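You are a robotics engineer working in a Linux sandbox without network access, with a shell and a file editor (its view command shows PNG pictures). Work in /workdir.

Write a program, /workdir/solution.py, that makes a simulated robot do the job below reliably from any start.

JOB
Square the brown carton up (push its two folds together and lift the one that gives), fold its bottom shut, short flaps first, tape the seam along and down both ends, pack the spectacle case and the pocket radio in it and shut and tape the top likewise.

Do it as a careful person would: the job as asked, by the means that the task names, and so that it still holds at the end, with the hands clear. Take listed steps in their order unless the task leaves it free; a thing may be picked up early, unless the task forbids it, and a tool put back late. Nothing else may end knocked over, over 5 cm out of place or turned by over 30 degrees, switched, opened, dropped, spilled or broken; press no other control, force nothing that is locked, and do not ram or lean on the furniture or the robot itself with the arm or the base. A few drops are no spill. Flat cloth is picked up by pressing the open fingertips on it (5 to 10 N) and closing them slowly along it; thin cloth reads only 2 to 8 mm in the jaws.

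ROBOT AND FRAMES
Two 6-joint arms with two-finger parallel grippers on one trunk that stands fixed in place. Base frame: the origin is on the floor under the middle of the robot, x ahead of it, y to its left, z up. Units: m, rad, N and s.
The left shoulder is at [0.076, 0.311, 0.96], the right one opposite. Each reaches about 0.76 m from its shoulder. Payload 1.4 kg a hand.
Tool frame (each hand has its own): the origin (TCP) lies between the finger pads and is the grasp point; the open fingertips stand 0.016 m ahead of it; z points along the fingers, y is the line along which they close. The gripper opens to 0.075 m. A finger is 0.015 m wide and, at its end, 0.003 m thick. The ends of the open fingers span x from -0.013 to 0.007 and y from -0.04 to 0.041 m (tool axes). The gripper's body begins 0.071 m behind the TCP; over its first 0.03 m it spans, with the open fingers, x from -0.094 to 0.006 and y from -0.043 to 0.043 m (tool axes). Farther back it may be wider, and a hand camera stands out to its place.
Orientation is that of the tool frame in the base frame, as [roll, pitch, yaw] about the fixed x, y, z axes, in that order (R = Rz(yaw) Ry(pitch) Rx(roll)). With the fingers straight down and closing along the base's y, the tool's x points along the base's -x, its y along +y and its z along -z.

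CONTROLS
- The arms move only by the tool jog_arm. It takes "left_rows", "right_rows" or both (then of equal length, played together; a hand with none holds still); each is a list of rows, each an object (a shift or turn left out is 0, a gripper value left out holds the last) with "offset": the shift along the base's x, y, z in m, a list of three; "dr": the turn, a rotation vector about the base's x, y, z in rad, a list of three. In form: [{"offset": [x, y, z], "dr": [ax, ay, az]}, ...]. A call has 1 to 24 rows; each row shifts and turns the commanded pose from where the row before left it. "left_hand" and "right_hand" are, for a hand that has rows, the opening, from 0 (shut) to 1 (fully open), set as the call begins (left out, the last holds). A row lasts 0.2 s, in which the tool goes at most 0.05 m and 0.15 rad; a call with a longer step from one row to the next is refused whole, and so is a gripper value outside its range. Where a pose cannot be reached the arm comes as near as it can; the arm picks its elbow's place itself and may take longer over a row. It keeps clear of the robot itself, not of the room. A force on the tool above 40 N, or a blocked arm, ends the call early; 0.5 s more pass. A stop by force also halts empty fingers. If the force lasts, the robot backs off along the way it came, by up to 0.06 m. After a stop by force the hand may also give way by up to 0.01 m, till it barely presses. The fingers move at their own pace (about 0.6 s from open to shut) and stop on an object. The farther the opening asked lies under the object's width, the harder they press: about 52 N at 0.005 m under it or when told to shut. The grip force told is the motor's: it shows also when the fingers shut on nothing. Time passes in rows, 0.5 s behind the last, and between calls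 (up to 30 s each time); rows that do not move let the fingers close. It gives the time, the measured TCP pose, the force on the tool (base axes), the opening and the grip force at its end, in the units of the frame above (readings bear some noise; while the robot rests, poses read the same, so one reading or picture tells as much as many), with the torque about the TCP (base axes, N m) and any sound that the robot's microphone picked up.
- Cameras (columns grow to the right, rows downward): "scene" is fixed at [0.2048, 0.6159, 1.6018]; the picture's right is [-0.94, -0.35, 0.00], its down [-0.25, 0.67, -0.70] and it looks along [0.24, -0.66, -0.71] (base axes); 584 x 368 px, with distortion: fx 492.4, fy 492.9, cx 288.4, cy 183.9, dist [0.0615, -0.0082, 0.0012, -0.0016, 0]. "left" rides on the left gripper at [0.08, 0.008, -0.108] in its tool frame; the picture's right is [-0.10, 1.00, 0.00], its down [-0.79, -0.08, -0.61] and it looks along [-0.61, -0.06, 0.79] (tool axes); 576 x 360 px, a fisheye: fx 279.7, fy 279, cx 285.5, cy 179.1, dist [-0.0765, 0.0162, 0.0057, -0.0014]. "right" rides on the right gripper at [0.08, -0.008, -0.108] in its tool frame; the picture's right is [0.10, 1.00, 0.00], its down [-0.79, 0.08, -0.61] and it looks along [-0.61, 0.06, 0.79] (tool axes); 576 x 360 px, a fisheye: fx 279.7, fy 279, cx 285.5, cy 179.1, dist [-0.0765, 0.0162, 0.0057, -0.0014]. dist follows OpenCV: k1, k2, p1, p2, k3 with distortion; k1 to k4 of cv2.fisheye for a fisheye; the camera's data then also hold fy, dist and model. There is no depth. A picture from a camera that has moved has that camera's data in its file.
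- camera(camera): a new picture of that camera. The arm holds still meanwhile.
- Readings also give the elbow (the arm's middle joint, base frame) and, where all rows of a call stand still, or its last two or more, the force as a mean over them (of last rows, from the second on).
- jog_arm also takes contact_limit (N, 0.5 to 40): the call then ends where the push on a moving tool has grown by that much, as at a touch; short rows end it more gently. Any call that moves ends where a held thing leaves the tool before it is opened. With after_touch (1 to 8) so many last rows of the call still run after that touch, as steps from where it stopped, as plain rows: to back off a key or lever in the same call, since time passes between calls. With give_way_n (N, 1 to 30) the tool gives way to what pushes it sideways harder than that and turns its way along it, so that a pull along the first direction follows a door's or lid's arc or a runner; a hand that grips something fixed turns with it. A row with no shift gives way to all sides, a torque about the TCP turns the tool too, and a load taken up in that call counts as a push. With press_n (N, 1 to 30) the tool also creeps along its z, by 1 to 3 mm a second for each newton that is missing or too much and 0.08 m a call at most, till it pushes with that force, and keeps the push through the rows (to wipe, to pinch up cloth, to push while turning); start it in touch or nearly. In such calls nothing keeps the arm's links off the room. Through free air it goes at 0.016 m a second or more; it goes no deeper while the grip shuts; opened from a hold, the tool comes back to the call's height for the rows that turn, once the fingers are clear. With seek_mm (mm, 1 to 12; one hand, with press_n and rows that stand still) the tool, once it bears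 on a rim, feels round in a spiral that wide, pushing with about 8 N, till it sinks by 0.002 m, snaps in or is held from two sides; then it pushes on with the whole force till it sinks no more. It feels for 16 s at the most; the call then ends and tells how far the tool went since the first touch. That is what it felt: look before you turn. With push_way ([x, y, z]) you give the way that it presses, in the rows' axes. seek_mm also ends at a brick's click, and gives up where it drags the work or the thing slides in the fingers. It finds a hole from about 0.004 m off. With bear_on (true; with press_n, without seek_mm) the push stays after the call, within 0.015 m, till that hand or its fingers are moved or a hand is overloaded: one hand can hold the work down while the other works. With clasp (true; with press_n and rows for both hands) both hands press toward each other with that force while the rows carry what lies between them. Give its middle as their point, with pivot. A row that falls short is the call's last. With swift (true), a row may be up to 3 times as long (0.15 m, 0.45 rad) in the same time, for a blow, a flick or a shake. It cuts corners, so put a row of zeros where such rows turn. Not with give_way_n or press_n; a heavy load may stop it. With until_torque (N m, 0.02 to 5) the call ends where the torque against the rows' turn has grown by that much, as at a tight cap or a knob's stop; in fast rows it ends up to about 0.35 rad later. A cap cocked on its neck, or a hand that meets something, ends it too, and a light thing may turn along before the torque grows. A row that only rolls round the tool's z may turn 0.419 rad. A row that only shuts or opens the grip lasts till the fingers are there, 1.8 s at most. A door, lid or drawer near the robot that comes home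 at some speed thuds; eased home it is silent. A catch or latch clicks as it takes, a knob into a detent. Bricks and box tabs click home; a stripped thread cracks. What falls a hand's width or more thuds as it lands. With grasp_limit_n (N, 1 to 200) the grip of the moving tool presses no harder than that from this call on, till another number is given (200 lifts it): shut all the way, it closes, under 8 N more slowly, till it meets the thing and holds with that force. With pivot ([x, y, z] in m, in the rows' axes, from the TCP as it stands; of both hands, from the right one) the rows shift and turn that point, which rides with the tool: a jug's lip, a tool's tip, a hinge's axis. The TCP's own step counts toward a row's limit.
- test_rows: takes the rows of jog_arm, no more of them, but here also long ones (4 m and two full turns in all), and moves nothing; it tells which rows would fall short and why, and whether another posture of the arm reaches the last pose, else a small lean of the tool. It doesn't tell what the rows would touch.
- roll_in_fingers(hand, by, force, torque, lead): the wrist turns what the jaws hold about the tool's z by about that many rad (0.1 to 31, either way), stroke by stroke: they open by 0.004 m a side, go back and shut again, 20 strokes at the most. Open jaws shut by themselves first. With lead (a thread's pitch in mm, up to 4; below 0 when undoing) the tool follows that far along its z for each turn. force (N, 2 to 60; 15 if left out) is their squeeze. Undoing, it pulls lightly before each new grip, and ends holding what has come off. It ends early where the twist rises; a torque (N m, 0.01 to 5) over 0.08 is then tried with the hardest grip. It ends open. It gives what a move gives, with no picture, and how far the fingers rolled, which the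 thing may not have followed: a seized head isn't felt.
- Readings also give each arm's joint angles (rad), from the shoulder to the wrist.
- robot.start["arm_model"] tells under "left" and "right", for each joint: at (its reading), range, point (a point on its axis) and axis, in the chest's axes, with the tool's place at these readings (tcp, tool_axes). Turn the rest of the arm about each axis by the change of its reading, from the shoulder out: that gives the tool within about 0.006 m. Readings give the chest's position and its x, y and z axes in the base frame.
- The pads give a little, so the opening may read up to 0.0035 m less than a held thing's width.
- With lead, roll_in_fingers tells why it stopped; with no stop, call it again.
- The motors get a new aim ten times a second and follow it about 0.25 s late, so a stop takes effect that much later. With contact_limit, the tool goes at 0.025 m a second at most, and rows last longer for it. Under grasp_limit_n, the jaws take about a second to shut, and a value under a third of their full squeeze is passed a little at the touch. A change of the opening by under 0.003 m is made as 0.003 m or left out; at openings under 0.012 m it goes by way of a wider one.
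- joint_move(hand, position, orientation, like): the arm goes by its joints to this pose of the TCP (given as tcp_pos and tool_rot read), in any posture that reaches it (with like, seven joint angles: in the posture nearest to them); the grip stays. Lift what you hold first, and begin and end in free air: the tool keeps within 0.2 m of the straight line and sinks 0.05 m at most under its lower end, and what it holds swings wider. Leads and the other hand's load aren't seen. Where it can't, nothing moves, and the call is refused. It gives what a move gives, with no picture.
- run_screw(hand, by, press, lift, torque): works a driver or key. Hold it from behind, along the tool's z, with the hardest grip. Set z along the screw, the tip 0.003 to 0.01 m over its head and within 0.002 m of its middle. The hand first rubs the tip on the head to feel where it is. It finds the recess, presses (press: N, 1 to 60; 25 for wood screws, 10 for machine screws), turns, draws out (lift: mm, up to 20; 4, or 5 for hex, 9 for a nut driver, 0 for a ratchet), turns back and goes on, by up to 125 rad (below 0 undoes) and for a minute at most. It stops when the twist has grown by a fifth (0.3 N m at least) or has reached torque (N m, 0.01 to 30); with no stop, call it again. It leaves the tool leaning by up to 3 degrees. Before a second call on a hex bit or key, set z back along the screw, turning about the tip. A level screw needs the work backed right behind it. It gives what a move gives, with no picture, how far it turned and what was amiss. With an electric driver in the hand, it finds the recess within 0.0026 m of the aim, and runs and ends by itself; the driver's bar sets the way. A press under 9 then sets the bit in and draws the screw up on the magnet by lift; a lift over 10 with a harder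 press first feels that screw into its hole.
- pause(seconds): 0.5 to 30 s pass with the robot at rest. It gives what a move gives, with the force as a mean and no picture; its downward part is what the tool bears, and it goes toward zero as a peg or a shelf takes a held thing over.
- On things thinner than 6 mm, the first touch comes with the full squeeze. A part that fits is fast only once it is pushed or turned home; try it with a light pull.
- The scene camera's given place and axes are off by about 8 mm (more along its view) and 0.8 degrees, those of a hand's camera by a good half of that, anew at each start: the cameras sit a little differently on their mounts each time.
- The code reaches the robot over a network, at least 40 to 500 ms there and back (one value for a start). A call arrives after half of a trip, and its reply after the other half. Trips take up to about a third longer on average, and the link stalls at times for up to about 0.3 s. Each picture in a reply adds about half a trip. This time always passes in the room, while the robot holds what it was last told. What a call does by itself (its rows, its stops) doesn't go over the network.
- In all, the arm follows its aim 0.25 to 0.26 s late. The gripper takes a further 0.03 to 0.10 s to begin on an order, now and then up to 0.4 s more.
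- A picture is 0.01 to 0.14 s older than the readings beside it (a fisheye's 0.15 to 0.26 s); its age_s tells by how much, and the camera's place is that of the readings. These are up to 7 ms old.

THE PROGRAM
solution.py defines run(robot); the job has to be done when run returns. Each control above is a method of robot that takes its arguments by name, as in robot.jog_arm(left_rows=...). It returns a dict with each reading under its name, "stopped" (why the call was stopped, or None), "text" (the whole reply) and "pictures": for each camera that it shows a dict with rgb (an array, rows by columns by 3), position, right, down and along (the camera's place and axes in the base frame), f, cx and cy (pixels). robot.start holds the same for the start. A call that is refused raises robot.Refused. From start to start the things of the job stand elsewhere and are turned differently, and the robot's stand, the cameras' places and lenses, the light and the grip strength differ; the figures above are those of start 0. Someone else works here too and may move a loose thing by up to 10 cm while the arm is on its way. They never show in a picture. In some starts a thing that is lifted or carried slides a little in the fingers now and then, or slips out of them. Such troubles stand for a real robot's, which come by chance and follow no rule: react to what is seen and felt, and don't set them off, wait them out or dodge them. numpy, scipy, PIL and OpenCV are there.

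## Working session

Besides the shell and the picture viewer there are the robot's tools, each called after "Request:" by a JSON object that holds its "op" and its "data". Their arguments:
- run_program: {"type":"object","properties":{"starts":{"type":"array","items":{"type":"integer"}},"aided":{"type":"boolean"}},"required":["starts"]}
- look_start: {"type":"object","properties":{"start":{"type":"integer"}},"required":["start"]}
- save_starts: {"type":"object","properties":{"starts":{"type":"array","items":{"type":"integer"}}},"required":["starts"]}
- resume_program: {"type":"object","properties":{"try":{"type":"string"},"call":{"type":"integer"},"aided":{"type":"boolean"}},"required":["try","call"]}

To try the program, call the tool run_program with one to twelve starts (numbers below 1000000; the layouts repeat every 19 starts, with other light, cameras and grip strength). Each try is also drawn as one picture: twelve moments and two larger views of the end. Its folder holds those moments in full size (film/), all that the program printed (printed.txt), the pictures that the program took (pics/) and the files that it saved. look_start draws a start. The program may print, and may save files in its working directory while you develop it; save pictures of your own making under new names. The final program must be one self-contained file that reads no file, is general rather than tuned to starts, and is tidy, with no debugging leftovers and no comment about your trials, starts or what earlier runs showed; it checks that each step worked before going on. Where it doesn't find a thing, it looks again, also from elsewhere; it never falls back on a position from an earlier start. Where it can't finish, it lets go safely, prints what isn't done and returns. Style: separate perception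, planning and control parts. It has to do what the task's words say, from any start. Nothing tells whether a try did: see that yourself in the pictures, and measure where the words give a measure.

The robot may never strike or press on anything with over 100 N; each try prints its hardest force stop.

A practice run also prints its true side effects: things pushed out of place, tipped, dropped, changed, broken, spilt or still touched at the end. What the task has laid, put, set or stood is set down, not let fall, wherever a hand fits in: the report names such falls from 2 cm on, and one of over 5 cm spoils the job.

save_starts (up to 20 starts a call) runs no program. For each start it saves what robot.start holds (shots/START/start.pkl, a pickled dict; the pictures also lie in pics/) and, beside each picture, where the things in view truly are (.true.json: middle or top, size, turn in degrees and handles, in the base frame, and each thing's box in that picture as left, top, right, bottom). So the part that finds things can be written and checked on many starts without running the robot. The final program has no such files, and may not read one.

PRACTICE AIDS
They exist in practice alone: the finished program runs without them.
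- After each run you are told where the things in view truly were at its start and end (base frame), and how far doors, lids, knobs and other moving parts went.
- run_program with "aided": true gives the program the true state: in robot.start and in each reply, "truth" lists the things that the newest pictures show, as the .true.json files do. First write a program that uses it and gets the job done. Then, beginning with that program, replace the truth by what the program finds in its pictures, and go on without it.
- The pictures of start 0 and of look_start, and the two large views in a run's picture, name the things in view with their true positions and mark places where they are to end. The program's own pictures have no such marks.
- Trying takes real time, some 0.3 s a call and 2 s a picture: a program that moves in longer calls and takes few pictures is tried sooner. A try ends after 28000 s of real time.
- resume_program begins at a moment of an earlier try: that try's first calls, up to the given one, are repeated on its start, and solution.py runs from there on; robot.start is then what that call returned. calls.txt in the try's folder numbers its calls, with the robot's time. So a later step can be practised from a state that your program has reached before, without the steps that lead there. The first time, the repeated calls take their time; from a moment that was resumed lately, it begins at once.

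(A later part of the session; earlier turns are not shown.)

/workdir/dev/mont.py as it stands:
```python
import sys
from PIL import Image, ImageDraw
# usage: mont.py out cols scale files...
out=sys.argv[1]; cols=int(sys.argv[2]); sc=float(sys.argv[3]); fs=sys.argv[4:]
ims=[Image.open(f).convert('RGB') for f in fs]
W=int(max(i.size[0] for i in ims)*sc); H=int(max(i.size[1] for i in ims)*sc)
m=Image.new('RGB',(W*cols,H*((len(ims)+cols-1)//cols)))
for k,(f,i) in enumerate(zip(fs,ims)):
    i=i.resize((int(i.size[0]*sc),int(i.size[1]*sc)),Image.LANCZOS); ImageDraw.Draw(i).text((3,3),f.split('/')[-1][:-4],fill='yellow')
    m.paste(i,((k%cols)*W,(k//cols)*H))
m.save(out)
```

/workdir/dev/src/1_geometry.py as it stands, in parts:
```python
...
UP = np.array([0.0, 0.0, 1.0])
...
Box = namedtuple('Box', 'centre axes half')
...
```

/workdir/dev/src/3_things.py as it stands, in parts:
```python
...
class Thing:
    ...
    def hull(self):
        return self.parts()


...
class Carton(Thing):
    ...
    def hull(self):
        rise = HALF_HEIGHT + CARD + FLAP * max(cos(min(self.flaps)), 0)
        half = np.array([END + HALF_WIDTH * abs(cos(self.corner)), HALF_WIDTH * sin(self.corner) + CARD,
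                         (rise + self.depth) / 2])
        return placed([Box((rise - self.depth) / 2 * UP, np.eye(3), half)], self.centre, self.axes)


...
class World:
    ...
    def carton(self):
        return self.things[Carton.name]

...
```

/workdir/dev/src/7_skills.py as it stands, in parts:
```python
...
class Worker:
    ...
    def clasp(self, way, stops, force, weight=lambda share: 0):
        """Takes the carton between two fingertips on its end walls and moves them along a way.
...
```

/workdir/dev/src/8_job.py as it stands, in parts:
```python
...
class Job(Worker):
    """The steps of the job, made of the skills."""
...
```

```bash
cd /workdir; cat dev/src/7_*
```

```text
# ======================================================================================================================
# Skills
# ======================================================================================================================
class Worker:
    """The single things that the robot can do at this table. Each looks before it touches and checks what came of it."""

    def __init__(self, robot):
        self.world, self.arms = World(), Arms(robot, Calibration())
        self.eyes = Eyes(self.arms, self.world)
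        self.holding = {}

    # ---------------------------------------------------------------------------------------------- going and looking
    def go(self, aims, gap=None, boxes=None):
        """Takes the hands to their aims, first the one whose aim is freer of the other arm."""
        def freedom(hand):
            spheres = ARMS[hand].spheres(ARMS[hand].solve(*aims[hand].pose())[0], self.arms.shape(hand))
            return room(spheres, [], self.arms.spheres(OTHER[hand]))[spheres[:, 2] > TABLE + 0.06].min()

        for hand in sorted(aims, key=freedom, reverse=True):
            self.arms.travel(hand, aims[hand], boxes or self.world.obstacles(), gap)

    def survey(self):
        unseen = [span((0.2, -0.9, 0.7), (1.2, 0.6, 0.81)), span((0.57, -0.9, 0.7), (1.2, 0.6, 1.01))]
        views = []
        for eyes, targets in ((((0.27, 0.15, 1.15), (0.27, -0.42, 1.15)), (0.03, -0.4)),
                              (((0.33, 0.0, 1.1), (0.35, -0.6, 1.1)), (0.12, -0.55)),
                              (((0.35, 0.33, 1.1), (0.3, -0.22, 1.12)), (0.22, -0.22))):
            for hand, eye, y in zip(HANDS, eyes, targets):
                aim = viewpoint(hand, np.array([0.5, y, TABLE]), np.array(eye), unseen, self.arms.spheres(OTHER[hand]))
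                self.go({hand: aim}, OPEN, unseen)
            views += self.eyes.shoot() if views else self.eyes.first_views()
            if self.eyes.survey(views):
                return
        raise Trouble('not all things of the job were found')

    def lookout(self, hand, thing, offset, boxes=()):
        """An aim from which the hand's camera sees a thing; the offset is ahead, outward and up from it."""
        eye = thing.centre + np.multiply(offset, [1, -SIDES[hand], 1])
        return viewpoint(hand, thing.centre, eye, [*self.world.obstacles(), *thing.hull(), *boxes],
                         self.arms.spheres(OTHER[hand]))

    def stand_by(self, hand, carton):
        """Takes an idle hand to where it sees the carton and leaves room round it and above it."""
        kept_free = Box(carton.place + TABLE * UP, yawed(carton.yaw), np.array([0.17, 0.17, 0.42]))
        self.go({hand: self.lookout(hand, carton, (-0.13, 0.32, 0.22), [kept_free])})

    def inspect(self, name):
        """Finds a thing anew, with the free hands' cameras taken to one pair of good viewpoints after another."""
        thing = self.world.things[name]
        free = [hand for hand in HANDS if hand not in self.holding and not self.arms.load[hand]]
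        for offset in ((-0.17, 0.2, 0.24), (-0.05, 0.24, 0.2), (-0.2, 0.13, 0.32)):
            for hand in free:
                if abs(thing.y - ARMS[hand].base[1]) < 0.65:
                    self.go({hand: self.lookout(hand, thing, offset)})
            if self.eyes.locate(name, self.eyes.shoot()):
                return
        raise Trouble(f'the {name} is not to be seen as it should be')

    def check(self, name):
        """Finds a thing anew, from where the cameras are if that will do. Gives it."""
        if not self.eyes.locate(name, self.eyes.shoot()):
            self.inspect(name)
        return self.world.things[name]

    def approach(self, name, plan, gap):
        """Takes the hands to the first aims of a plan for a thing, anew if the thing proves to be elsewhere.

        The plan gives those aims and the rest of itself; this gives that rest.
        """
        confirmed = None
        for _ in range(5):
            thing = self.world.things[name]
            aims, rest = plan(thing)
            self.go(aims, gap)
            if self.holding or self.eyes.locate(name, self.eyes.shoot()) or thing is confirmed:
                if thing.apart(self.world.things[name]) < 0.02:
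                    return rest
            else:
                self.inspect(name)
                confirmed = self.world.things[name]
        raise Trouble(f'the {name} does not stay where it is')

    # ---------------------------------------------------------------------------------------------------- squaring up
    def drag(self, target):
        """Slides the flat carton to a place under two fingertips."""
        def spot(hand, carton):
            return carton.place + SIDES[hand] * 0.12 * carton.along + (TABLE + 3 * CARD) * UP

        def plan(carton):
            boxes = self.world.surroundings()
            axes = {hand: attitude(hand, [spot(hand, carton) + 0.05 * UP, spot(hand, carton), spot(hand, target)],
                                   [0, 0, 1], [boxes] * 3, tilt=30)[0] for hand in HANDS}
            return {hand: Aim(spot(hand, carton) + 0.05 * UP, axes[hand](0)) for hand in HANDS}, axes

        def aims_at(share, up=0.0, force=6.0):
            return {hand: Aim(spot(hand, carton.toward(target, share)) + up * UP, axes[hand](share), -force * UP)
                    for hand in HANDS}

        axes = self.approach(Carton.name, plan, 0.0)
        carton = self.world.carton
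        self.arms.reach(aims_at(0, 0.015, 0), within=0.005)
        self.arms.sweep(aims_at, [0, 0], 0.012)
        shares = [*np.linspace(0, 1, 2 + int(carton.apart(target) / 0.03)), 1]
        for first, last in zip(shares, shares[1:]):
            self.arms.track(aims_at, np.linspace(first, last, 4)[1:], feel=UP)
        self.arms.sweep(lambda up: aims_at(1, up, 0), [0, 0.05])
        self.world.put(carton.toward(target, 1))

    def prise(self, push):
        """Pushes the flat carton's folds together till the right one lifts, and lets it sink back as far as it will."""
        def plan(carton):
            squaring = Squaring(carton)
            return {'left': squaring.backing(0, 0.018, 0.04), 'right': squaring.prising(0, 0.018, 0.04)}, None

        def beside(off, force=0.0):
            return {'left': squaring.backing(0, off, 0, force * along - 3 * UP),
                    'right': squaring.prising(0, off, 0, -force * along - 3 * UP)}

        def pushing(corner):
            force = np.interp(corner, [12, 25, 45], [push, 11, 6])
            way = unit(squaring.left_fold + 0.08 * along - squaring.right_fold(corner))
            return {'left': squaring.backing(corner, force=force * along - 3 * UP),
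                    'right': squaring.prising(corner, force=force * way)}

        def easing(corner):
            return {'left': squaring.backing(30, force=2 * along - 3 * UP),
                    'right': squaring.prising(corner, 0.004 + 0.02 * (45 - corner) / 30)}

        self.approach(Carton.name, plan, 0.0)
        squaring, along = Squaring(self.world.carton), self.world.carton.along
        self.arms.reach({hand: aim.moved(0.012 * UP) for hand, aim in beside(0.018).items()})
        self.arms.sweep(beside, [0.018], 0.012)
        self.arms.sweep(lambda force: beside(0, force), [6], 0.008)
        self.arms.sweep(pushing, [2], 0.01)
        self.arms.sweep(pushing, np.linspace(2, 14, 8))
        self.arms.sweep(pushing, np.linspace(16, 45, 14))
        self.arms.sweep(easing, np.linspace(42, 14, 8))
        self.arms.send({'left': [squaring.backing(20, 0.012, 0.002), squaring.backing(20, 0.018, 0.04)],
                        'right': [squaring.prising(14, 0.035), squaring.prising(14, 0.035, 0.04)]})
        self.world.put(squaring.raised(11))

    def erect(self, seconds):
        """Raises the walls past square and holds them there, so that they spring back to square."""
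        def plan(carton):
            squaring = Squaring(carton)
            return {'left': squaring.backing(carton.corner, 0.018, 0.04),
                    'right': squaring.ramping(carton.corner, 0.03, 0.01)}, None

        def raising(corner):
            push = np.interp(corner, [12, 45, 90, 110, 125], [8, 4, 3, 1, 0])
            down = np.interp(corner, [12, 30, 70, 90, 125], [0, 1, 3, 4, 5])
            return {'left': squaring.backing(corner, force=(push + 1) * along - 3 * UP),
                    'right': squaring.ramping(corner, force=-push * along - down * UP)}

        self.approach(Carton.name, plan, 0.0)
        corner, along, squaring = self.world.carton.corner, self.world.carton.along, Squaring(self.world.carton)
        self.arms.reach({'left': squaring.backing(corner, 0.012, 0.012), 'right': squaring.ramping(corner, 0.02)})
        self.arms.send({'left': [squaring.backing(corner, 0.012, 0, -3 * UP)]}, 0.012)
        self.arms.sweep(raising, [corner], 0.01)
        self.arms.sweep(raising, np.linspace(corner, 106, 2 + int((106 - corner) / 4)))
        self.arms.send({'left': [squaring.backing(90, 0.012, 0.002), squaring.backing(90, 0.035, 0.035)]})
        self.world.put(squaring.raised(106))
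        self.go({'left': self.lookout('left', squaring.raised(135), (-0.15, 0.26, 0.24))},
                boxes=self.world.surroundings() + self.world.carton.parts())
        self.arms.send({'right': [raising(corner)['right'] for corner in np.linspace(108, 140, 11)]})
        self.arms.wait(seconds)
        self.arms.send({'right': [squaring.ramping(corner, force=-UP) for corner in np.linspace(135, 110, 6)]
                        + [squaring.ramping(110 - back, 0.0007 * back, 0.0007 * back) for back in range(4, 41, 5)]})
        self.world.put(squaring.raised(90))

    def upend(self, target):
        """Stands the lying carton up at a place, with its near mouth on top."""
        def plan(carton):
            upending = Upending(carton, target).choose_pinch(self.world.surroundings())
            return {'left': upending.astride(0.06)}, upending.pinch

        self.stand_by('right', min(self.world.carton, target, key=lambda carton: carton.y))
        arms, pinch = self.arms, self.approach(Carton.name, plan, Upending.GAP)
        upending = Upending(self.world.carton, target, pinch)
        arms.reach({'left': upending.astride(0.04)}, within=0.005)
        arms.send({'left': [upending.astride(0), upending.aim(0).moved(0.008 * UP, 0.4 * UP)]}, 0.012)
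        arms.grip('left', 0.0, 7, grasp_limit_n=30)
        note('upend', 0, arms.gap('left'))
        for first in np.arange(0.04, 1, 0.12):
            errors = arms.track(lambda share: {'left': upending.aim(share, force=0.7 * (share < 0.95) * UP)},
                                np.linspace(first, first + 0.12, 5)[1:])
            note('upend', first + 0.12, arms.gap('left'), errors)
        arms.grip('left', 0.03, grasp_limit_n=200)
        arms.send({'left': [upending.aim(1, back) for back in (0.01, 0.06)]})
        self.world.put(target)

    # ------------------------------------------------------------------------------ moving the carton between two tips
    def clasp(self, way, stops, force, weight=lambda share: 0):
        """Takes the carton between two fingertips on its end walls and moves them along a way.

        For a carton and a share of the move, `way` gives the point between the tips, their yaw and the carton's boxes.
        """
        def spot(hand, carton, share, half):
            middle, yaw, _ = way(carton, share)
            return middle + SIDES[hand] * half * heading(yaw)

        def plan(carton):
            shares, offs = (0, 0, 0.4, 0.7, 1, 1), (0.035, 0.005, 0.005, 0.005, 0.005, 0.035)
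            scenes = [way(carton, share)[2] + self.world.surroundings() for share in shares]
            points = {hand: [spot(hand, carton, share, END + off) for share, off in zip(shares, offs)] for hand in HANDS}
            axes = {hand: attitude(hand, points[hand], shares, scenes)[0] for hand in HANDS}
            return {hand: Aim(points[hand][0], axes[hand](0)) for hand in HANDS}, axes

        def aims_at(share, off=0.0):
            along, aims = heading(way(carton, share)[1]), {}
            for hand, side in SIDES.items():
                aims[hand] = Aim(spot(hand, carton, share, half + off), axes[hand](share),
                                 (-weight(share) * UP - side * force * along) * (off == 0), tip_toward(axes[hand](share), -side * along))
            return aims

        axes = self.approach(Carton.name, plan, 0.0)
        carton, half, reached = self.world.carton, END, 0
        self.arms.reach(aims_at(0, 0.02), within=0.01)
        self.arms.reach(aims_at(0, 0.007), within=0.004)
        for share in [0, 0, *stops]:
            errors = self.arms.sweep(aims_at, np.linspace(reached, share, 4)[1:])
            along, reached = heading(way(carton, share)[1]), share
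            wider = (errors['right'] - errors['left']) @ along / 2
            half += wider
            note('clasp', share, half, errors['left'], errors['right'])
            if abs(half - END) > 0.012:
                raise Trouble('the carton is not between the fingertips')
            for hand, side in SIDES.items():
                self.arms.learn(hand, side * wider * along)
        self.arms.sweep(lambda off: aims_at(1, off), [1e-4, 0.015, 0.035])

    def shift(self, target):
        """Slides the standing carton to another place."""
        def way(carton, share):
            there = carton.toward(target, share)
            return there.centre - (0.0 if carton.shut else 0.015) * UP, there.yaw, there.hull()

        stops = np.linspace(0, 1, 2 + int(self.world.carton.apart(target) / 0.025))
        self.clasp(way, [*stops[1:], 1], 7.0 if self.world.carton.shut else 5.0)
        self.world.put(self.world.carton.toward(target, 1))

    def tip_over(self, target):
        """Rolls the standing carton over its far lower edge, which stays on the table, till it lies as the target does."""
        def way(carton, share):
            tilt, moved = np.interp(share, [0, 0.4, 1], [0, 28, 90]), np.interp(share, [0.06, 0.4], [0, 1])
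            start, end = carton.place + SIDE * carton.across, target.place - carton.depth * target.across
            yaw = carton.toward(target, moved).yaw
            axes = yawed(yaw) @ about(0, -np.radians(tilt))
            middle = start + moved * (end - start) + TABLE * UP + axes @ [0, -SIDE, carton.depth]
            return middle - 0.04 * axes[:, 1], yaw, [Box(middle, axes, np.array([END, SIDE, carton.depth]))]

        self.clasp(way, np.linspace(0, 1, 11)[1:], 9.0, lambda share: np.interp(share, [0.4, 0.5, 0.8, 0.9], [0, 0.7, 0.7, 0]))
        self.world.put(target)

    # -------------------------------------------------------------------------------------------------------- folding
    def fold(self, *choices):
        """Of several choices of strokes for the hands, makes the easiest; the fingertips stay on the flaps."""
        def plan(carton):
            others = {OTHER[hand]: self.arms.spheres(hand) for hand in self.holding}
            strokes, axes = easiest_strokes(carton, choices, self.world.surroundings(), others)
            return {hand: Aim(strokes[hand].touch(carton, 0, 0.025)[0], axes[hand](0)) for hand in strokes}, (strokes, axes)

        def aim(hand, share, off=0.0):
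            point, normal = strokes[hand].touch(carton, share, off)
            force = strokes[hand].force(carton, share) * (off == 0)
            return Aim(point, axes[hand](share), -force * normal, tip_toward(axes[hand](share), -normal))

        strokes, axes = self.approach(Carton.name, plan, 0.0)
        carton = self.world.carton
        self.arms.reach({hand: aim(hand, 0, 0.012) for hand in strokes}, within=0.004)
        shares = [0, *np.linspace(0, 1, 2 + int(max(s.angle - carton.flaps[s.wall] for s in strokes.values()) / 11)), 1]
        for first, last in zip(shares, shares[1:]):
            errors = self.arms.track(lambda share: {hand: aim(hand, share) for hand in strokes},
                                     np.linspace(first, last, 4)[1:])
            for hand in strokes:
                back = [aim(hand, share, 0.001).moved(0.012 * UP) for share in np.linspace(last, last / 3, 10)]
                self.holding[hand] = back + [back[-1].moved((carton.centre[2] + 0.142 - back[-1].point[2]) * UP)]
            lag = max(errors[hand] @ stroke.touch(carton, last)[1] for hand, stroke in strokes.items())
            note('fold', last, lag * 1000, *errors.values(), *(self.arms.reading[hand + '_force'] for hand in strokes))
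            if lag > (0.011 if first == 1 else 0.022):
                raise Trouble('a flap does not fold')
        self.world.put(carton.folded({stroke.wall: stroke.angle for stroke in strokes.values()}))

    def let_go(self, *hands):
        """Takes the hands off what they hold, back the way they came."""
        self.arms.send({hand: self.holding.pop(hand) for hand in hands})

    # ------------------------------------------------------------------------------------------- taking and laying down
    def take(self, hand, grasp, squeeze):
        """Grips a thing and lifts it a little."""
        kind = grasp.kind
        self.approach(kind.name, lambda thing: ({hand: grasp.on(thing, 0.08)}, None), min(kind.width + 0.035, OPEN))
        thing = self.world.things[kind.name]
        self.arms.reach({hand: grasp.on(thing, 0.04)})
        self.arms.reach({hand: grasp.on(thing)}, 0.012, 0.004)
        self.arms.grip(hand, 0.0, 8, grasp_limit_n=squeeze)
        note('gap', self.arms.gap(hand))
        if abs(self.arms.gap(hand) - kind.width) > 0.006:
            raise Trouble(f'the {kind.name} is not in the fingers as it should be')
        self.arms.load[hand] = grasp
        del self.world.things[kind.name]
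        self.arms.track(lambda up: {hand: grasp.on(thing, up)}, [0, 0.015, 0.03], 0.01)
        return thing

    def lay(self, hand, thing):
        """Lowers the thing in the hand on to its place from a little above that, and opens the fingers."""
        grasp = self.arms.load[hand]
        self.arms.reach({hand: grasp.on(thing, 0.015)}, 0.012, 0.004)
        self.arms.send({hand: [grasp.on(thing), grasp.on(thing, 0, -thing.WEIGHT * UP)]}, 0.005)
        self.arms.load[hand] = None
        self.arms.send({hand: [grasp.on(thing, -0.002)]}, 0.005)
        self.arms.grip(hand, thing.width + (0.03 if isinstance(thing, Gun) else 0.01))
        self.world.put(thing)
        self.arms.send({hand: [grasp.on(thing, 0.01), grasp.on(thing, 0.08)]}, 0.015)

    def move_gun(self, target):
        """Carries the tape gun to another place, low over the table."""
        gun = self.take('right', CARRYING, 200)
        self.arms.track(lambda share: {'right': CARRYING.on(gun.toward(target, share), 0.03)}, np.linspace(0, 1, 9))
        self.lay('right', target)

    def pack(self, name):
        self.stand_by('right', self.world.carton)
        packing = packing_for(self.world.things[name], self.world)
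        grasp = packing.grasp
        item = self.take('left', grasp, 25)
        self.arms.send({'left': [grasp.on(item, 0.08)]})
        self.approach(Carton.name, lambda carton: ({'left': grasp.on(packing.way(carton)[0])}, None), None)
        over, within, there = packing.way(self.world.carton)
        for aim in (grasp.on(over), grasp.on(within), grasp.on(there, 0.055)):
            self.arms.reach({'left': aim}, within=0.004)
        self.lay('left', there)
        self.arms.send({'left': [grasp.on(within), grasp.on(over)]})
        del self.world.things[name]

    # --------------------------------------------------------------------------------------------------------- taping
    def tape(self):
        """Draws tape from the gun in the right hand up the carton's right end, along its seam and down its left end."""
        def roll(*stations, feel=ZERO, step=0.01):
            """Rolls through the stations; along `feel` the following ones are moved to where the carton proves to be."""
            nonlocal felt
            error = arms.track(lambda station: {'right': seam.rolling(*station).moved(felt, seam.rolling(*station).force)},
                               stations * (2 if len(stations) == 1 else 1), step, feel)['right']
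            felt = felt + feel * np.clip(error @ feel, -0.008, 0.008)
            note('roll', stations[-1], error @ seam.carton.axes, felt @ seam.carton.axes, arms.sounds)

        arms, felt, wall, over, low = self.arms, ZERO, Seam.WALL, Seam.OVER, Seam.LOW
        self.go({'right': Seam(self.world.carton).rolling(0.19, 0.0, 80)})
        self.approach(Carton.name, lambda carton: ({'left': Seam(carton).pressing(0.075)}, None), 0.05)
        seam, along = Seam(self.world.carton), self.world.carton.along
        arms.reach({'left': seam.pressing(0.055)})
        for up, force in ((0.04, 1), (0.025, 5), (0.007, 8)):
            arms.send({'left': [seam.pressing(up, -force * UP)] * 2}, 0.01)
        error = arms.send({'left': [seam.pressing(0.003, 1.5 * along - 11 * UP)]})['left']
        self.holding['left'] = [seam.pressing(0, -4 * UP), seam.pressing(0.02), seam.pressing(0.03).moved(-0.04 * along)]
        self.world.put(seam.carton.folded(dict.fromkeys(range(4), 90)))
        note('pressing', error @ seam.carton.axes)

        arms.sounds = ''
        for station in ((0.17, -0.02, 80), (0.155, low, 80), (0.145, low, 80), (0.135, low, 80)):
            roll(station, step=0.02)
        for force in (2, 3.5, 4.5):
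            roll((wall, low, 80, -force), feel=along, step=0.007)
        for up in (-0.035, -0.022, -0.01):
            roll((wall, up, 80, -4.5, 1), feel=along)
        roll((wall, -0.005, 80, -2, 1), (wall, 0.004, 78, -1, 1), (0.119, over, 76, -1, 0), (0.105, over, 74, -1, -2),
             (0.1, over, 74, -1, -4), feel=UP)
        for place in (0.085, 0.07):
            roll((place, over, 72, -1, -6), feel=UP)

        steadying = Seam(self.world.carton).steadying(self.world.surroundings())
        self.let_go('left')
        self.go({'left': steadying.moved(0.06 * seam.carton.across + 0.02 * UP)}, 0.0)
        for place, dip in ((0.05, 62), (0.03, 52), (0.005, 45), (-0.02, 40), (-0.045, 37), (-0.07, 35)):
            roll((place, over, dip, -1, -7), feel=UP)
        arms.reach({'left': steadying.moved(0.02 * UP)}, within=0.01)
        arms.send({'left': [steadying.moved(ZERO, -force * UP) for force in (2, 10)]}, 0.01)
        self.holding['left'] = [steadying, steadying.moved(0.03 * UP)]
        for place, dip in ((-0.09, 33), (-0.105, 31)):
            roll((place, over, dip, -1, -5), feel=UP)
        roll((-0.11, over, 30, -1, -2), (-0.12, 0.011, 30, -1, -1), (-0.128, 0.002, 29, 0, -1), (-0.127, -0.008, 28, 1, -1))
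        for up, force in ((-0.01, 3), (-0.02, 4.5), (-0.033, 4.5), (low, 4.5)):
            roll((-wall, up, 28, force, -1), feel=along)
        for dip in (36, 44, 52, 56):
            roll((-wall, low, dip, 3.5, -1), feel=along)
        roll((-wall, low, 56), (-0.15, -0.04, 56), (-0.16, 0.0, 56), (-0.16, 0.05, 56))
        self.let_go('left')
```

```bash
cd /workdir; cat dev/go.sh dev/build.sh dev/note.py dev/hook.py dev/h_trace.py dev/ed.py dev/off.py dev/dry.sh; ls dev
```

```text
#!/bin/bash
# go.sh [-s 'stop step'] [-r runs/NNN_startS/state_C.pkl] [extra hook files]: dev build
cd /workdir; : > /tmp/opt.py
while getopts "s:r:" o; do case $o in
 s) echo "STOP = '$OPTARG'" >> /tmp/opt.py;;
 r) python -c "import base64,zlib;print('RESUME =',repr(base64.b64encode(zlib.compress(open('$OPTARG','rb').read()))))" >> /tmp/opt.py;;
esac; done; shift $((OPTIND-1))
cat dev/src/*.py dev/note.py dev/hook.py /tmp/opt.py "$@" > solution.py; python -m py_compile solution.py
#!/bin/bash
# build.sh [hook files]: dev build with notes; build.sh final: strips them
cd /workdir/dev
if [ "$1" = final ]; then cat src/*.py | grep -v '^ *note(' > ../solution.py; else cat src/*.py note.py "$@" > ../solution.py; fi


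QUIET = set()
def _fmt(v):
    if isinstance(v, Carton): return 'C(%.3f %.3f %.1f %s c%.1f %s)' % (v.x, v.y, v.yaw, 'ly' if v.lying else 'up', v.corner, np.round(v.flaps).astype(int).tolist())
    if isinstance(v, Thing): return '%s(%.3f %.3f %.1f)' % (v.name[:4], v.x, v.y, v.yaw)
    if isinstance(v, dict): return ' '.join(_fmt(x) for x in v.values())
    if isinstance(v, np.ndarray) and v.shape == (3,) and abs(v).max() < 0.12: return str(np.round(1000 * v).astype(int).tolist()).replace(', ', ' ')
    if isinstance(v, (np.ndarray, list, tuple)): return '(' + ' '.join(_fmt(x) for x in v) + ')'
    if isinstance(v, (float, np.floating)): return '%.3g' % v
    return str(v)
def note(tag, *a):
    if tag not in QUIET: print(tag, *map(_fmt, a), flush=True)


# ---- dev hook: truth log, saved state
import pickle, base64, zlib, traceback, sys, time, dataclasses, os
CALL = [0]; TRUTH = {}; SHOTS = []; LOG = []; STOP = None; RESUME = None; JOB = [None]
def freeze(v):
    if isinstance(v, type): return ('@t', v.__name__)
    if dataclasses.is_dataclass(v): return ('@d', type(v).__name__, {f.name: freeze(getattr(v, f.name)) for f in dataclasses.fields(v)})
    if isinstance(v, (World, Calibration)): return ('@o', type(v).__name__, freeze(vars(v)))
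    if isinstance(v, Stroke): return ('@s', tuple(v))
    if isinstance(v, dict): return {k: freeze(x) for k, x in v.items()}
    if isinstance(v, (list, tuple)): return type(v)(freeze(x) for x in v)
    return v.copy() if isinstance(v, np.ndarray) else v
def thaw(v):
    if isinstance(v, tuple) and v and isinstance(v[0], str):
        if v[0] == '@t': return globals()[v[1]]
        if v[0] == '@s': return Stroke(*v[1])
        if v[0] == '@d':
            K = globals()[v[1]]; return K(**{k: thaw(x) for k, x in v[2].items() if k in {f.name for f in dataclasses.fields(K)}})
        if v[0] == '@o':
            o = globals()[v[1]](); vars(o).update(thaw(v[2])); return o
    if isinstance(v, dict): return {k: thaw(x) for k, x in v.items()}
    if isinstance(v, (list, tuple)): return type(v)(thaw(x) for x in v)
    return v
def true_carton(T):
    W = {n.split()[2]: t for n, t in T.items() if n.endswith('wall')}; C = {k: np.array(t['centre']) for k, t in W.items()}
    f = T.get('brown carton'); o = {}
    if f: C['front'] = np.array(f['centre']); o['yaw'] = f['yaw']; o['tilt'] = f['tilt']
    for k in ('left', 'right', 'back'):
        if k in W: o['corner'] = W[k]['now'] if k != 'back' else 180 - W[k]['now']; break
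    for a, b in (('front', 'back'), ('left', 'right')):
        if a in C and b in C: o['c'] = (C[a] + C[b]) / 2
    if 'c' not in o and f and f['tilt'] < 3 and 'corner' in o: o['c'] = C['front'] + 0.075 * cos(o['corner']) * heading(f['yaw'])
    if 'left' in C and 'right' in C: o['yaw'] = bearing(C['right'] - C['left']); o['roll'] = np.degrees(np.arcsin(unit(C['right'] - C['left'])[2]))
    o['flaps'] = ' '.join(m[0] + ':' + '/'.join('%.0f' % T[n]['now'] if n in T else '-' for n in ('brown carton %s %s flap' % (w, m) for w in ('left', 'right', 'front', 'back'))) for m in ('bottom', 'top'))
    return o
def true_other(T, name):
    n = {'tape gun': 'red tape gun'}.get(name, name)
    if n not in T: return None
    t = T[n]; c = np.array(t['centre'])
    if name == 'tape gun': c = c + yawed(t['yaw']) @ [-0.075, -0.018, 0]
    return dict(c=c, yaw=t['yaw'] + 90 * (name == 'spectacle case'), tilt=t['tilt'])
def versus(thing, T):
    o = true_carton(T) if thing.name == 'carton' else true_other(T, thing.name)
    if not o or not T: return ''
    s = 'ERR'
    if 'c' in o: s += ' %.0f %.0f' % tuple(1000 * (thing.place - o['c'])[:2]) + ' z%.3f' % o['c'][2]
    if 'yaw' in o: s += ' y%.1f' % wrap(thing.yaw - o['yaw'], 180)
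    if 'tilt' in o: s += ' t%d' % o['tilt']
    if 'corner' in o: s += ' c=%.0f' % o['corner']
    return s + ' ' + o.get('flaps', '')
_call, _view, _locate, _shoot, _survey = Arms.call, Eyes.view, Eyes.locate, Eyes.shoot, Eyes.survey
def call_(self, control, **a):
    CALL[0] += 1; r = _call(self, control, **a)
    if control == 'camera': TRUTH.update({t['name']: t for t in r.get('truth', [])})
    if r.get('stopped') or any('out of reach' in k for k in r): print('  #%d STOP' % CALL[0], str(r.get('stopped'))[:150], [k[-110:] for k in r if 'out of reach' in k])
    if r.get('heard'): print('  #%d heard' % CALL[0], str(r['heard'])[:60])
    return r
def view_(self, name, picture, reading):
    v = _view(self, name, picture, reading)
    v.raw = dict(name=name, call=CALL[0] if reading is not self.arms.robot.start else 0, lens={k: x for k, x in picture.items() if k != 'rgb'}, tint=v.tint,
                 reading={k: x for k, x in reading.items() if k not in ('pictures', 'text', 'truth', 'arm_model')}, shapes={h: self.arms.shape(h) for h in HANDS})
    return v
def shoot_(self, *a, **k):
    TRUTH.clear(); return _shoot(self, *a, **k)
def dump():
    pickle.dump(LOG, open('looks.pkl', 'wb'))
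def locate_(self, name, views, *a, **k):
    LOG.append(dict(name=name, call=CALL[0], views=[v.raw for v in views], world=freeze(self.world), cal=freeze(self.calibration), truth=dict(TRUTH), args=freeze((a, k)),
                    by=[sys._getframe(i).f_code.co_name for i in (1, 2, 3)])); dump()
    SEEN.clear(); ok = _locate(self, name, views, *a, **k)
    if 'look' not in QUIET or not ok: print('  #%d look' % CALL[0], 'ok' if ok else 'NO', *SEEN, _fmt(self.world.things[name]), versus(self.world.things[name], TRUTH))
    return ok
def survey_(self, views):
    ok = _survey(self, views); print('  #%d survey' % CALL[0], ok, *[n[:4] + ' ' + versus(t, TRUTH).split(' b:')[0] for n, t in self.world.things.items() if n not in ('tray', 'leaflet')]); return ok
Arms.call, Eyes.view, Eyes.locate, Eyes.shoot, Eyes.survey = call_, view_, locate_, shoot_, survey_
SEEN = []; _note = note
def note(tag, *a):
    if tag == 'locate': SEEN.append('%.2f/%.1f' % (a[1], 1000 * a[2]))
    elif tag in QUIET: print(tag, *map(_fmt, a), file=DETAIL, flush=True)
    else: _note(tag, *a)
    if tag == 'STEP':
        j = JOB[0]; print('#%d t=%.0f' % (CALL[0], j.arms.reading['time']), a[0], file=DETAIL)
        pickle.dump(dict(call=CALL[0], step=a[0], job=freeze({k: v for k, v in vars(j).items() if k not in ('arms', 'eyes')}), tints=j.eyes.tints,
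                         arms=freeze({k: v for k, v in vars(j.arms).items() if k not in ('robot', 'reading')})), open('state_%d.pkl' % CALL[0], 'wb'))
        print('#%d %s' % (CALL[0], a[0]))
        if STOP and a[0].startswith(STOP): raise KeyboardInterrupt
QUIET |= {'upend', 'clasp', 'fold', 'roll', 'attitude', 'survey', 'STEP', 'steadying', 'packing for'}
DETAIL = open('detail.txt', 'w') if 'OFFLINE' not in globals() else open(os.devnull, 'w')
_init, _steps, _run = Job.__init__, Job.steps, run
def init_(self, robot):
    _init(self, robot); JOB[0] = self
    if RESUME:
        S = pickle.loads(zlib.decompress(base64.b64decode(RESUME))); CALL[0] = S['call']
        vars(self).update(thaw(S['job'])); vars(self.arms).update(thaw(S['arms'])); self.eyes = Eyes(self.arms, self.world); self.eyes.tints = S['tints']; self.first = S['step']
def steps_(self):
    L = _steps(self); first = vars(self).pop('first', None)
    return L[[s[0] for s in L].index(first):] if first else L
Job.__init__, Job.steps = init_, steps_
def run(robot):
    t = time.process_time()
    try: _run(robot)
    except KeyboardInterrupt: pass
    except Exception as e: print('#%d FAIL' % CALL[0], repr(e), [f.name + ':%d' % f.lineno for f in traceback.extract_tb(e.__traceback__)[2:]])
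    print('end #%d t=%.0f cpu=%.0f' % (CALL[0], JOB[0].arms.reading['time'], time.process_time() - t))
TRACE = {'peek'}
_note2 = note
def peek(tag=''):
    j = JOB[0]; TRUTH.clear()
    for c in ('scene', 'left', 'right'): j.arms.call('camera', camera=c)
    o = true_carton(TRUTH); W = {n.split()[2]: np.array(t['centre']) for n, t in TRUTH.items() if n.endswith('wall')}
    tips = []
    if 'left' in W and 'right' in W:
        u = unit(W['right'] - W['left']); f = np.cross(UP, u); tips = [(j.arms.point(h) - W[h]) @ np.stack([u, f, UP], 1) for h in HANDS]
    print('  #%d' % CALL[0], tag, _fmt(o.get('c', ZERO)), 'yaw %.0f roll %.0f tilt %s corner %s' % (o.get('yaw', 0), o.get('roll', 0), o.get('tilt'), o.get('corner')), o['flaps'], *map(_fmt, tips),
          *[np.round(j.arms.reading[h + '_force'], 0).astype(int).tolist() for h in HANDS])
def note(tag, *a):
    _note2(tag, *a)
    if tag in TRACE: peek(_fmt(a[0]))
import re,glob
def F(k): return glob.glob('/workdir/dev/src/%d_*.py'%k)[0]
def sub(k,a,b,n=1):
    f=F(k); s=open(f).read(); assert a in s,(f,a); open(f,'w').write(s.replace(a,b,n))
def put(k,head,text):
    """replace the def/class starting with head (incl. indentation) by text"""
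    f=F(k); L=open(f).read().split('\n'); i=[n for n,l in enumerate(L) if l.startswith(head)]; assert len(i)==1,(head,i); i=i[0]
    ind=len(head)-len(head.lstrip()); j=i+1
    while j<len(L) and (not L[j].strip() or len(L[j])-len(L[j].lstrip())>ind): j+=1
    while not L[j-1].strip(): j-=1
    new=text.strip('\n').split('\n') if text.strip() else []
    if not new:
        while j<len(L) and not L[j].strip(): j+=1
    open(f,'w').write('\n'.join(L[:i]+new+L[j:]))
def before(k,head,text):
    f=F(k); s=open(f).read(); assert s.count('\n'+head)==1,(head,s.count('\n'+head))
    open(f,'w').write(s.replace('\n'+head,'\n'+text.strip('\n')+('\n\n' if head.startswith(' ') else '\n\n\n')+head))
# offline: all src + hook helpers
import sys,glob,pickle,json,time
OFFLINE=1
for f in sorted(glob.glob('/workdir/dev/src/*.py'))+['/workdir/dev/note.py','/workdir/dev/hook.py']: exec(compile(open(f).read(),f,'exec'))
def looks(r): return pickle.load(open(glob.glob(f'/workdir/runs/{r}*/looks.pkl')[0],'rb'))
def state(r,c): return thaw(pickle.load(open(glob.glob(f'/workdir/runs/{r}*/state_{c}.pkl')[0],'rb')))
#!/bin/bash
cd /workdir/dev; a=(); b=(); i=0; for s in "$@"; do if ((i++%2)); then b+=($s); else a+=($s); fi; done
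export OMP_NUM_THREADS=1 OPENBLAS_NUM_THREADS=1
python dry.py ${a[@]} > /tmp/d1.txt 2>&1 & python dry.py ${b[@]} > /tmp/d2.txt 2>&1; wait
cat /tmp/d1.txt /tmp/d2.txt | sed 's/attitude left /L/; s/attitude right /R/; s/ place//; s/^ *//' | grep -v '^[LR]1\.[0-9]*$' | uniq | tr '\n' ';' | sed 's/=====/\n=====/g'; echo
build.sh
c1.py
c2.py
c3.py
c4.py
c5.py
c6.py
dry.py
dry.sh
e1.py
e10.py
e11.py
e12.py
e13.py
e14.py
e15.py
e16.py
e17.py
e18.py
e19.py
e2.py
e20.py
e21.py
e22.py
e23.py
e24.py
e25.py
e26.py
e27.py
e3.py
e4.py
e5.py
e6.py
e7.py
e8.py
e9.py
ed.py
fake.py
go.sh
h_trace.py
hook.py
lay.py
lay2.py
layouts.pkl
lib0.py
lib1.py
lib2.py
lib3.py
lib4.py
lib5.py
lib6.py
mk.sh
mklay.py
mont.py
note.py
off.py
plan.py
q1.py
q2.py
q3.py
q4.py
q5.py
q6.py
s1.py
s2.py
s3.py
s4.py
sim.py
simr.py
src
survey.py
t0.py
t1.py
t2.py
tru.py
```

```bash
cd /workdir; ls runs/061_start0 runs/060_start0; cat runs/061_start0/printed.txt; cat runs/061_start0/detail.txt; echo; cat runs/060_start0/printed.txt; cat runs/060_start0/detail.txt
```

```text
runs/060_start0:
calls.txt
detail.txt
film
film.png
looks.pkl
pics
printed.txt
solution.py
state_275.pkl

runs/061_start0:
calls.txt
detail.txt
film
film.png
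looks.pkl
pics
printed.txt
solution.py
state_275.pkl
#275 turning the carton over
lying place 0.998 (0.49 -0.15 -75.1)
  #281 look ok 0.92/4.5 C(0.463 -0.149 -33.9 up c88.6 [90, 90, 83, 91]) ERR -7 -3 z0.856 y-0.8 t90 c=88 b:90/92/90/90 t:1/-0/1/0
  #287 0 (0.473 -0.149 0.857) yaw -33 roll 1 tilt 90 corner 88.2 b:90/92/90/90 t:1/-0/1/0 [-7 -42 8] [-6 -46 -3] [-9, 7, 0] [10, -5, -1]
  #291 0 (0.469 -0.152 0.859) yaw -32 roll 1 tilt 90 corner 88.2 b:90/92/90/90 t:1/-0/2/0 [-8 -42 8] [-6 -45 -3] [-10, 6, 2] [12, -8, -3]
  #295 0.1 (0.456 -0.145 0.866) yaw -35 roll 6 tilt 90 corner 88.2 b:90/92/90/90 t:1/-0/1/0 [-7 -42 8] [-7 -46 -3] [-6, 4, 0] [10, -6, -1]
  #299 0.2 (0.422 -0.149 0.867) yaw -51 roll 5 tilt 92 corner 88.2 b:90/92/90/90 t:1/-0/1/0 [-6 -44 10] [-3 -48 -2] [-6, 6, -1] [7, -7, 0]
  #303 0.3 (0.394 -0.165 0.875) yaw -62 roll 3 tilt 102 corner 88.2 b:90/92/90/90 t:1/-0/1/0 [-5 -43 17] [0 -47 3] [-4, 8, -1] [6, -10, -1]
  #307 0.4 (0.365 -0.181 0.881) yaw -72 roll 3 tilt 109 corner 88.2 b:90/92/90/90 t:1/-0/1/0 [-3 -35 19] [3 -46 8] [0, 6, -2] [2, -8, 0]
  #311 0.5 (0.361 -0.167 0.857) yaw -71 roll 1 tilt 90 corner 88.2 b:90/92/90/90 t:1/-0/1/1 [34 -6 78] [1 -25 43] [-2, 1, 1] [-1, 0, 0]
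#311 FAIL Trouble('the carton is not between the fingertips') ['turn_over:1972', 'tip_over:1765', 'clasp:1740']
end #311 t=405 cpu=2
STEP turning the carton over
#275 t=380 turning the carton over
attitude left 1.32
attitude right 0.923
clasp 0 0.111 [6 1 7] [0 2 1]
clasp 0 0.111 [0 -3 6] [1 -1 2]
clasp 0.1 0.11 [-4 -4 -7] [0 2 5]
clasp 0.2 0.111 [-1 6 -12] [-3 1 -4]
clasp 0.3 0.112 [0 1 -1] [0 -1 -2]
clasp 0.4 0.113 [-2 1 1] [0 0 0]
clasp 0.5 0.0937 [3 -20 35] [-13 15 1]

#275 turning the carton over
  #281 look ok 0.97/4.6 C(0.462 -0.150 -33.6 up c88.5 [90, 90, 84, 89]) ERR -7 -4 z0.856 y-0.4 t90 c=88 b:90/92/90/90 t:1/-0/1/0
  #288 0 (0.471 -0.15 0.857) yaw -31 roll 1 tilt 90 corner 88.2 b:90/92/90/90 t:1/-0/1/0 [-12 -44 -12] [-6 -47 -23] [-6, 5, 2] [4, -2, 0]
  #292 0 (0.471 -0.153 0.856) yaw -32 roll 0 tilt 90 corner 88.2 b:90/92/90/90 t:1/-0/1/0 [-12 -46 -14] [-6 -46 -22] [-6, 4, 2] [7, -4, 0]
  #296 0.1 (0.468 -0.15 0.862) yaw -32 roll 3 tilt 90 corner 88.2 b:90/92/90/90 t:1/-0/1/0 [-12 -45 -14] [-6 -47 -22] [-5, 2, -2] [7, -4, 0]
  #300 0.2 (0.47 -0.144 0.869) yaw -38 roll 4 tilt 94 corner 88.2 b:90/92/90/90 t:1/-0/1/0 [-10 -47 -12] [-5 -49 -19] [-4, 2, -2] [6, -3, -2]
  #304 0.3 (0.475 -0.148 0.875) yaw -45 roll 1 tilt 107 corner 88.2 b:90/92/90/90 t:1/-0/1/0 [-9 -50 -3] [-3 -51 -11] [-5, 3, -3] [6, -5, -1]
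  #308 0.4 (0.476 -0.148 0.88) yaw -51 roll 1 tilt 119 corner 88.2 b:90/92/90/90 t:1/-0/1/0 [-8 -53 5] [-2 -51 -3] [-4, 4, -1] [5, -5, -1]
  #312 0.5 (0.468 -0.153 0.864) yaw -58 roll 1 tilt 161 corner 88.2 b:90/90/90/90 t:1/-0/1/0 [-6 -45 29] [0 -38 22] [0, 2, 0] [8, -7, -2]
  #316 0.6 (0.481 -0.14 0.813) yaw -67 roll 0 tilt 180 corner 88.2 b:90/90/90/90 t:1/-0/1/1 [13 -64 108] [-3 -53 87] [1, 0, -2] [3, -3, -2]
  #320 0.7 (0.481 -0.14 0.813) yaw -67 roll 0 tilt 180 corner 88.2 b:90/-/90/90 t:1/-0/1/1 [28 -58 113] [-21 -65 88] [-1, 1, 0] [2, 1, 0]
#320 FAIL Trouble('the carton is not between the fingertips') ['turn_over:1967', 'tip_over:1758', 'clasp:1729']
end #320 t=408 cpu=2
STEP turning the carton over
#275 t=380 turning the carton over
attitude left 1.32
attitude right 0.0722
clasp 0 0.112 [2 -1 6] [1 2 1]
clasp 0 0.112 [1 -3 5] [1 -2 0]
clasp 0.1 0.111 [-2 0 -7] [-3 1 0]
clasp 0.2 0.111 [-1 4 -11] [-1 4 2]
clasp 0.3 0.112 [1 1 -1] [0 -1 -1]
clasp 0.4 0.112 [0 -1 1] [0 -1 0]
clasp 0.5 0.112 [0 2 -2] [-1 1 -1]
clasp 0.6 0.102 [6 -8 17] [-6 11 0]
clasp 0.7 0.0855 [3 -17 23] [-8 13 2]
```

```bash
cd /workdir; cat > dev/h_x1.py <<'EOF'
TRACE = {'peek', 'clasp'}
def turn_over(self):
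    def way(carton, share):
        up = np.interp(share, [0, .1, .3, .4, .5, .6, .7, 1], [0, .015, .015, .03, .045, .06, .06, 0])
        return carton.centre + (0.015 + up) * UP, carton.yaw, [Box(b.centre + up * UP, b.axes, b.half) for b in carton.hull()]
    self.clasp(way, np.linspace(0, 1, 11)[1:], 9.0)
    raise KeyboardInterrupt
Job.turn_over = turn_over
EOF
dev/go.sh -r runs/059_start0/state_275.pkl dev/h_x1.py; ls runs/059_start0
```

```text
calls.txt
detail.txt
film
film.png
looks.pkl
pics
printed.txt
solution.py
state_113.pkl
state_182.pkl
state_203.pkl
state_275.pkl
```

Request:
{"op": "resume_program", "data": {"try": "059_start0", "call": 275, "aided": true}}

```text
start 0: the program ran to its end; ended at 409 s after 21 calls; force stops 0; side effects: none; picture: runs/062_start0/film.png
truly, at the start (base frame, m): brown carton middle [0.52, -0.091, 0.737], turned -121.0 degrees; spectacle case middle [0.456, 0.22, 0.757], turned 0.0 degrees; brown carton inside top [0.486, -0.071, 0.813], turned -121.0 degrees; pocket radio middle [0.538, 0.217, 0.77], turned 86.0 degrees; brown carton right wall middle [0.425, -0.25, 0.739], turned to 2.0 degrees (shut 90.0, open 0.0); brown carton right bottom flap middle [0.357, -0.209, 0.739], turned to -0.0 degrees (shut 90.0, open 0.0); red tape gun middle [0.497, -0.593, 0.764], turned -3.0 degrees; brown carton back wall middle [0.443, -0.22, 0.746], turned to 178.0 degrees (shut 90.0, open 0.0); brown carton back bottom flap middle [0.371, -0.177, 0.746], turned to 0.0 degrees (shut 90.0, open 0.0); brown carton back top flap middle [0.515, -0.263, 0.746], turned to 0.0 degrees (shut 90.0, open 0.0); lost property tray middle [0.496, 0.218, 0.742], turned -2.0 degrees
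truly, at the end (base frame, m): brown carton middle [0.43, -0.215, 0.856], turned -32.0 degrees; spectacle case middle [0.456, 0.22, 0.757], turned 0.0 degrees; brown carton inside top [0.471, -0.15, 0.896], turned -32.0 degrees; pocket radio middle [0.538, 0.217, 0.77], turned 86.0 degrees; brown carton right wall middle [0.567, -0.211, 0.856], turned to 88.2 degrees (shut 90.0, open 0.0); brown carton left wall middle [0.378, -0.091, 0.856], turned to 88.2 degrees (shut 90.0, open 0.0); brown carton right bottom flap middle [0.536, -0.19, 0.897], turned to 92.2 degrees (shut 90.0, open 0.0); brown carton left bottom flap middle [0.41, -0.112, 0.898], turned to 89.9 degrees (shut 90.0, open 0.0); brown carton right top flap middle [0.567, -0.211, 0.777], turned to -0.0 degrees (shut 90.0, open 0.0); brown carton left top flap middle [0.379, -0.091, 0.777], turned to 1.2 degrees (shut 90.0, open 0.0); brown carton front bottom flap middle [0.45, -0.182, 0.902], turned to 90.2 degrees (shut 90.0, open 0.0); brown carton back bottom flap middle [0.495, -0.12, 0.902], turned to 90.2 degrees (shut 90.0, open 0.0); brown carton back wall middle [0.516, -0.087, 0.856], turned to 91.8 degrees (shut 90.0, open 0.0); brown carton back top flap middle [0.516, -0.088, 0.773], turned to 0.2 degrees (shut 90.0, open 0.0); carton leaflet middle [0.827, -0.213, 0.868], turned -90.0 degrees; red tape gun middle [0.486, -0.56, 0.764], turned 33.0 degrees
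truly, parts that move: brown carton right wall turns from 90 (shut) to 0 (open) degrees: 2 at the start, 2 to 88.2 on the way, 88.2 at the end; brown carton right bottom flap turns from 90 (shut) to 0 (open) degrees: -0 at the start, -0 to 92.2 on the way, 92.2 at the end; brown carton back wall turns from 90 (shut) to 0 (open) degrees: 178 at the start, 91.8 to 178 on the way, 91.8 at the end; brown carton back bottom flap turns from 90 (shut) to 0 (open) degrees: 0 at the start, 0 to 90.2 on the way, 90.2 at the end; brown carton back top flap turns from 90 (shut) to 0 (open) degrees: 0 at the start, 0 to 0.2 on the way, 0.2 at the end; brown carton left bottom flap turns from 90 (shut) to 0 (open) degrees: 89.9 at the start, 89.9 to 89.9 on the way, 89.9 at the end; brown carton front bottom flap turns from 90 (shut) to 0 (open) degrees: 90.3 at the start, 90.2 to 90.3 on the way, 90.2 at the end; brown carton left wall turns from 90 (shut) to 0 (open) degrees: 88.2 at the start, 88.2 to 88.2 on the way, 88.2 at the end
#275 turning the carton over
  #281 look ok 0.92/4.5 C(0.463 -0.150 -33.5 up c88.4 [90, 89, 90, 91]) ERR -7 -4 z0.856 y-0.4 t90 c=88 b:90/92/90/90 t:1/-0/-/0
end #296 t=409 cpu=1
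```

```bash
cd /workdir; cat runs/062_start0/detail.txt; python dev/mont.py /tmp/m.png 3 0.8 $(ls runs/061_start0/pics/*scene.png | tail -4) $(ls runs/061_start0/pics/*left.png | tail -2)
```

```text
STEP turning the carton over
#275 t=380 turning the carton over
attitude left 1.32
attitude right 0.451
clasp 0 0.111 [3 1 5] [-2 3 0]
clasp 0 0.111 [3 0 5] [2 -1 -1]
clasp 0.1 0.11 [0 1 -10] [-3 -2 -2]
clasp 0.2 0.11 [-1 2 -10] [-2 1 2]
clasp 0.3 0.11 [-1 1 -4] [-1 1 4]
clasp 0.4 0.11 [0 1 0] [0 1 -5]
clasp 0.5 0.11 [0 1 -2] [-1 1 -1]
clasp 0.6 0.111 [0 1 -1] [0 0 0]
clasp 0.7 0.111 [0 0 0] [0 0 0]
clasp 0.8 0.111 [1 -2 13] [2 -1 1]
clasp 0.9 0.11 [1 -1 1] [-1 -1 4]
clasp 1 0.11 [2 -2 5] [3 -1 1]
```

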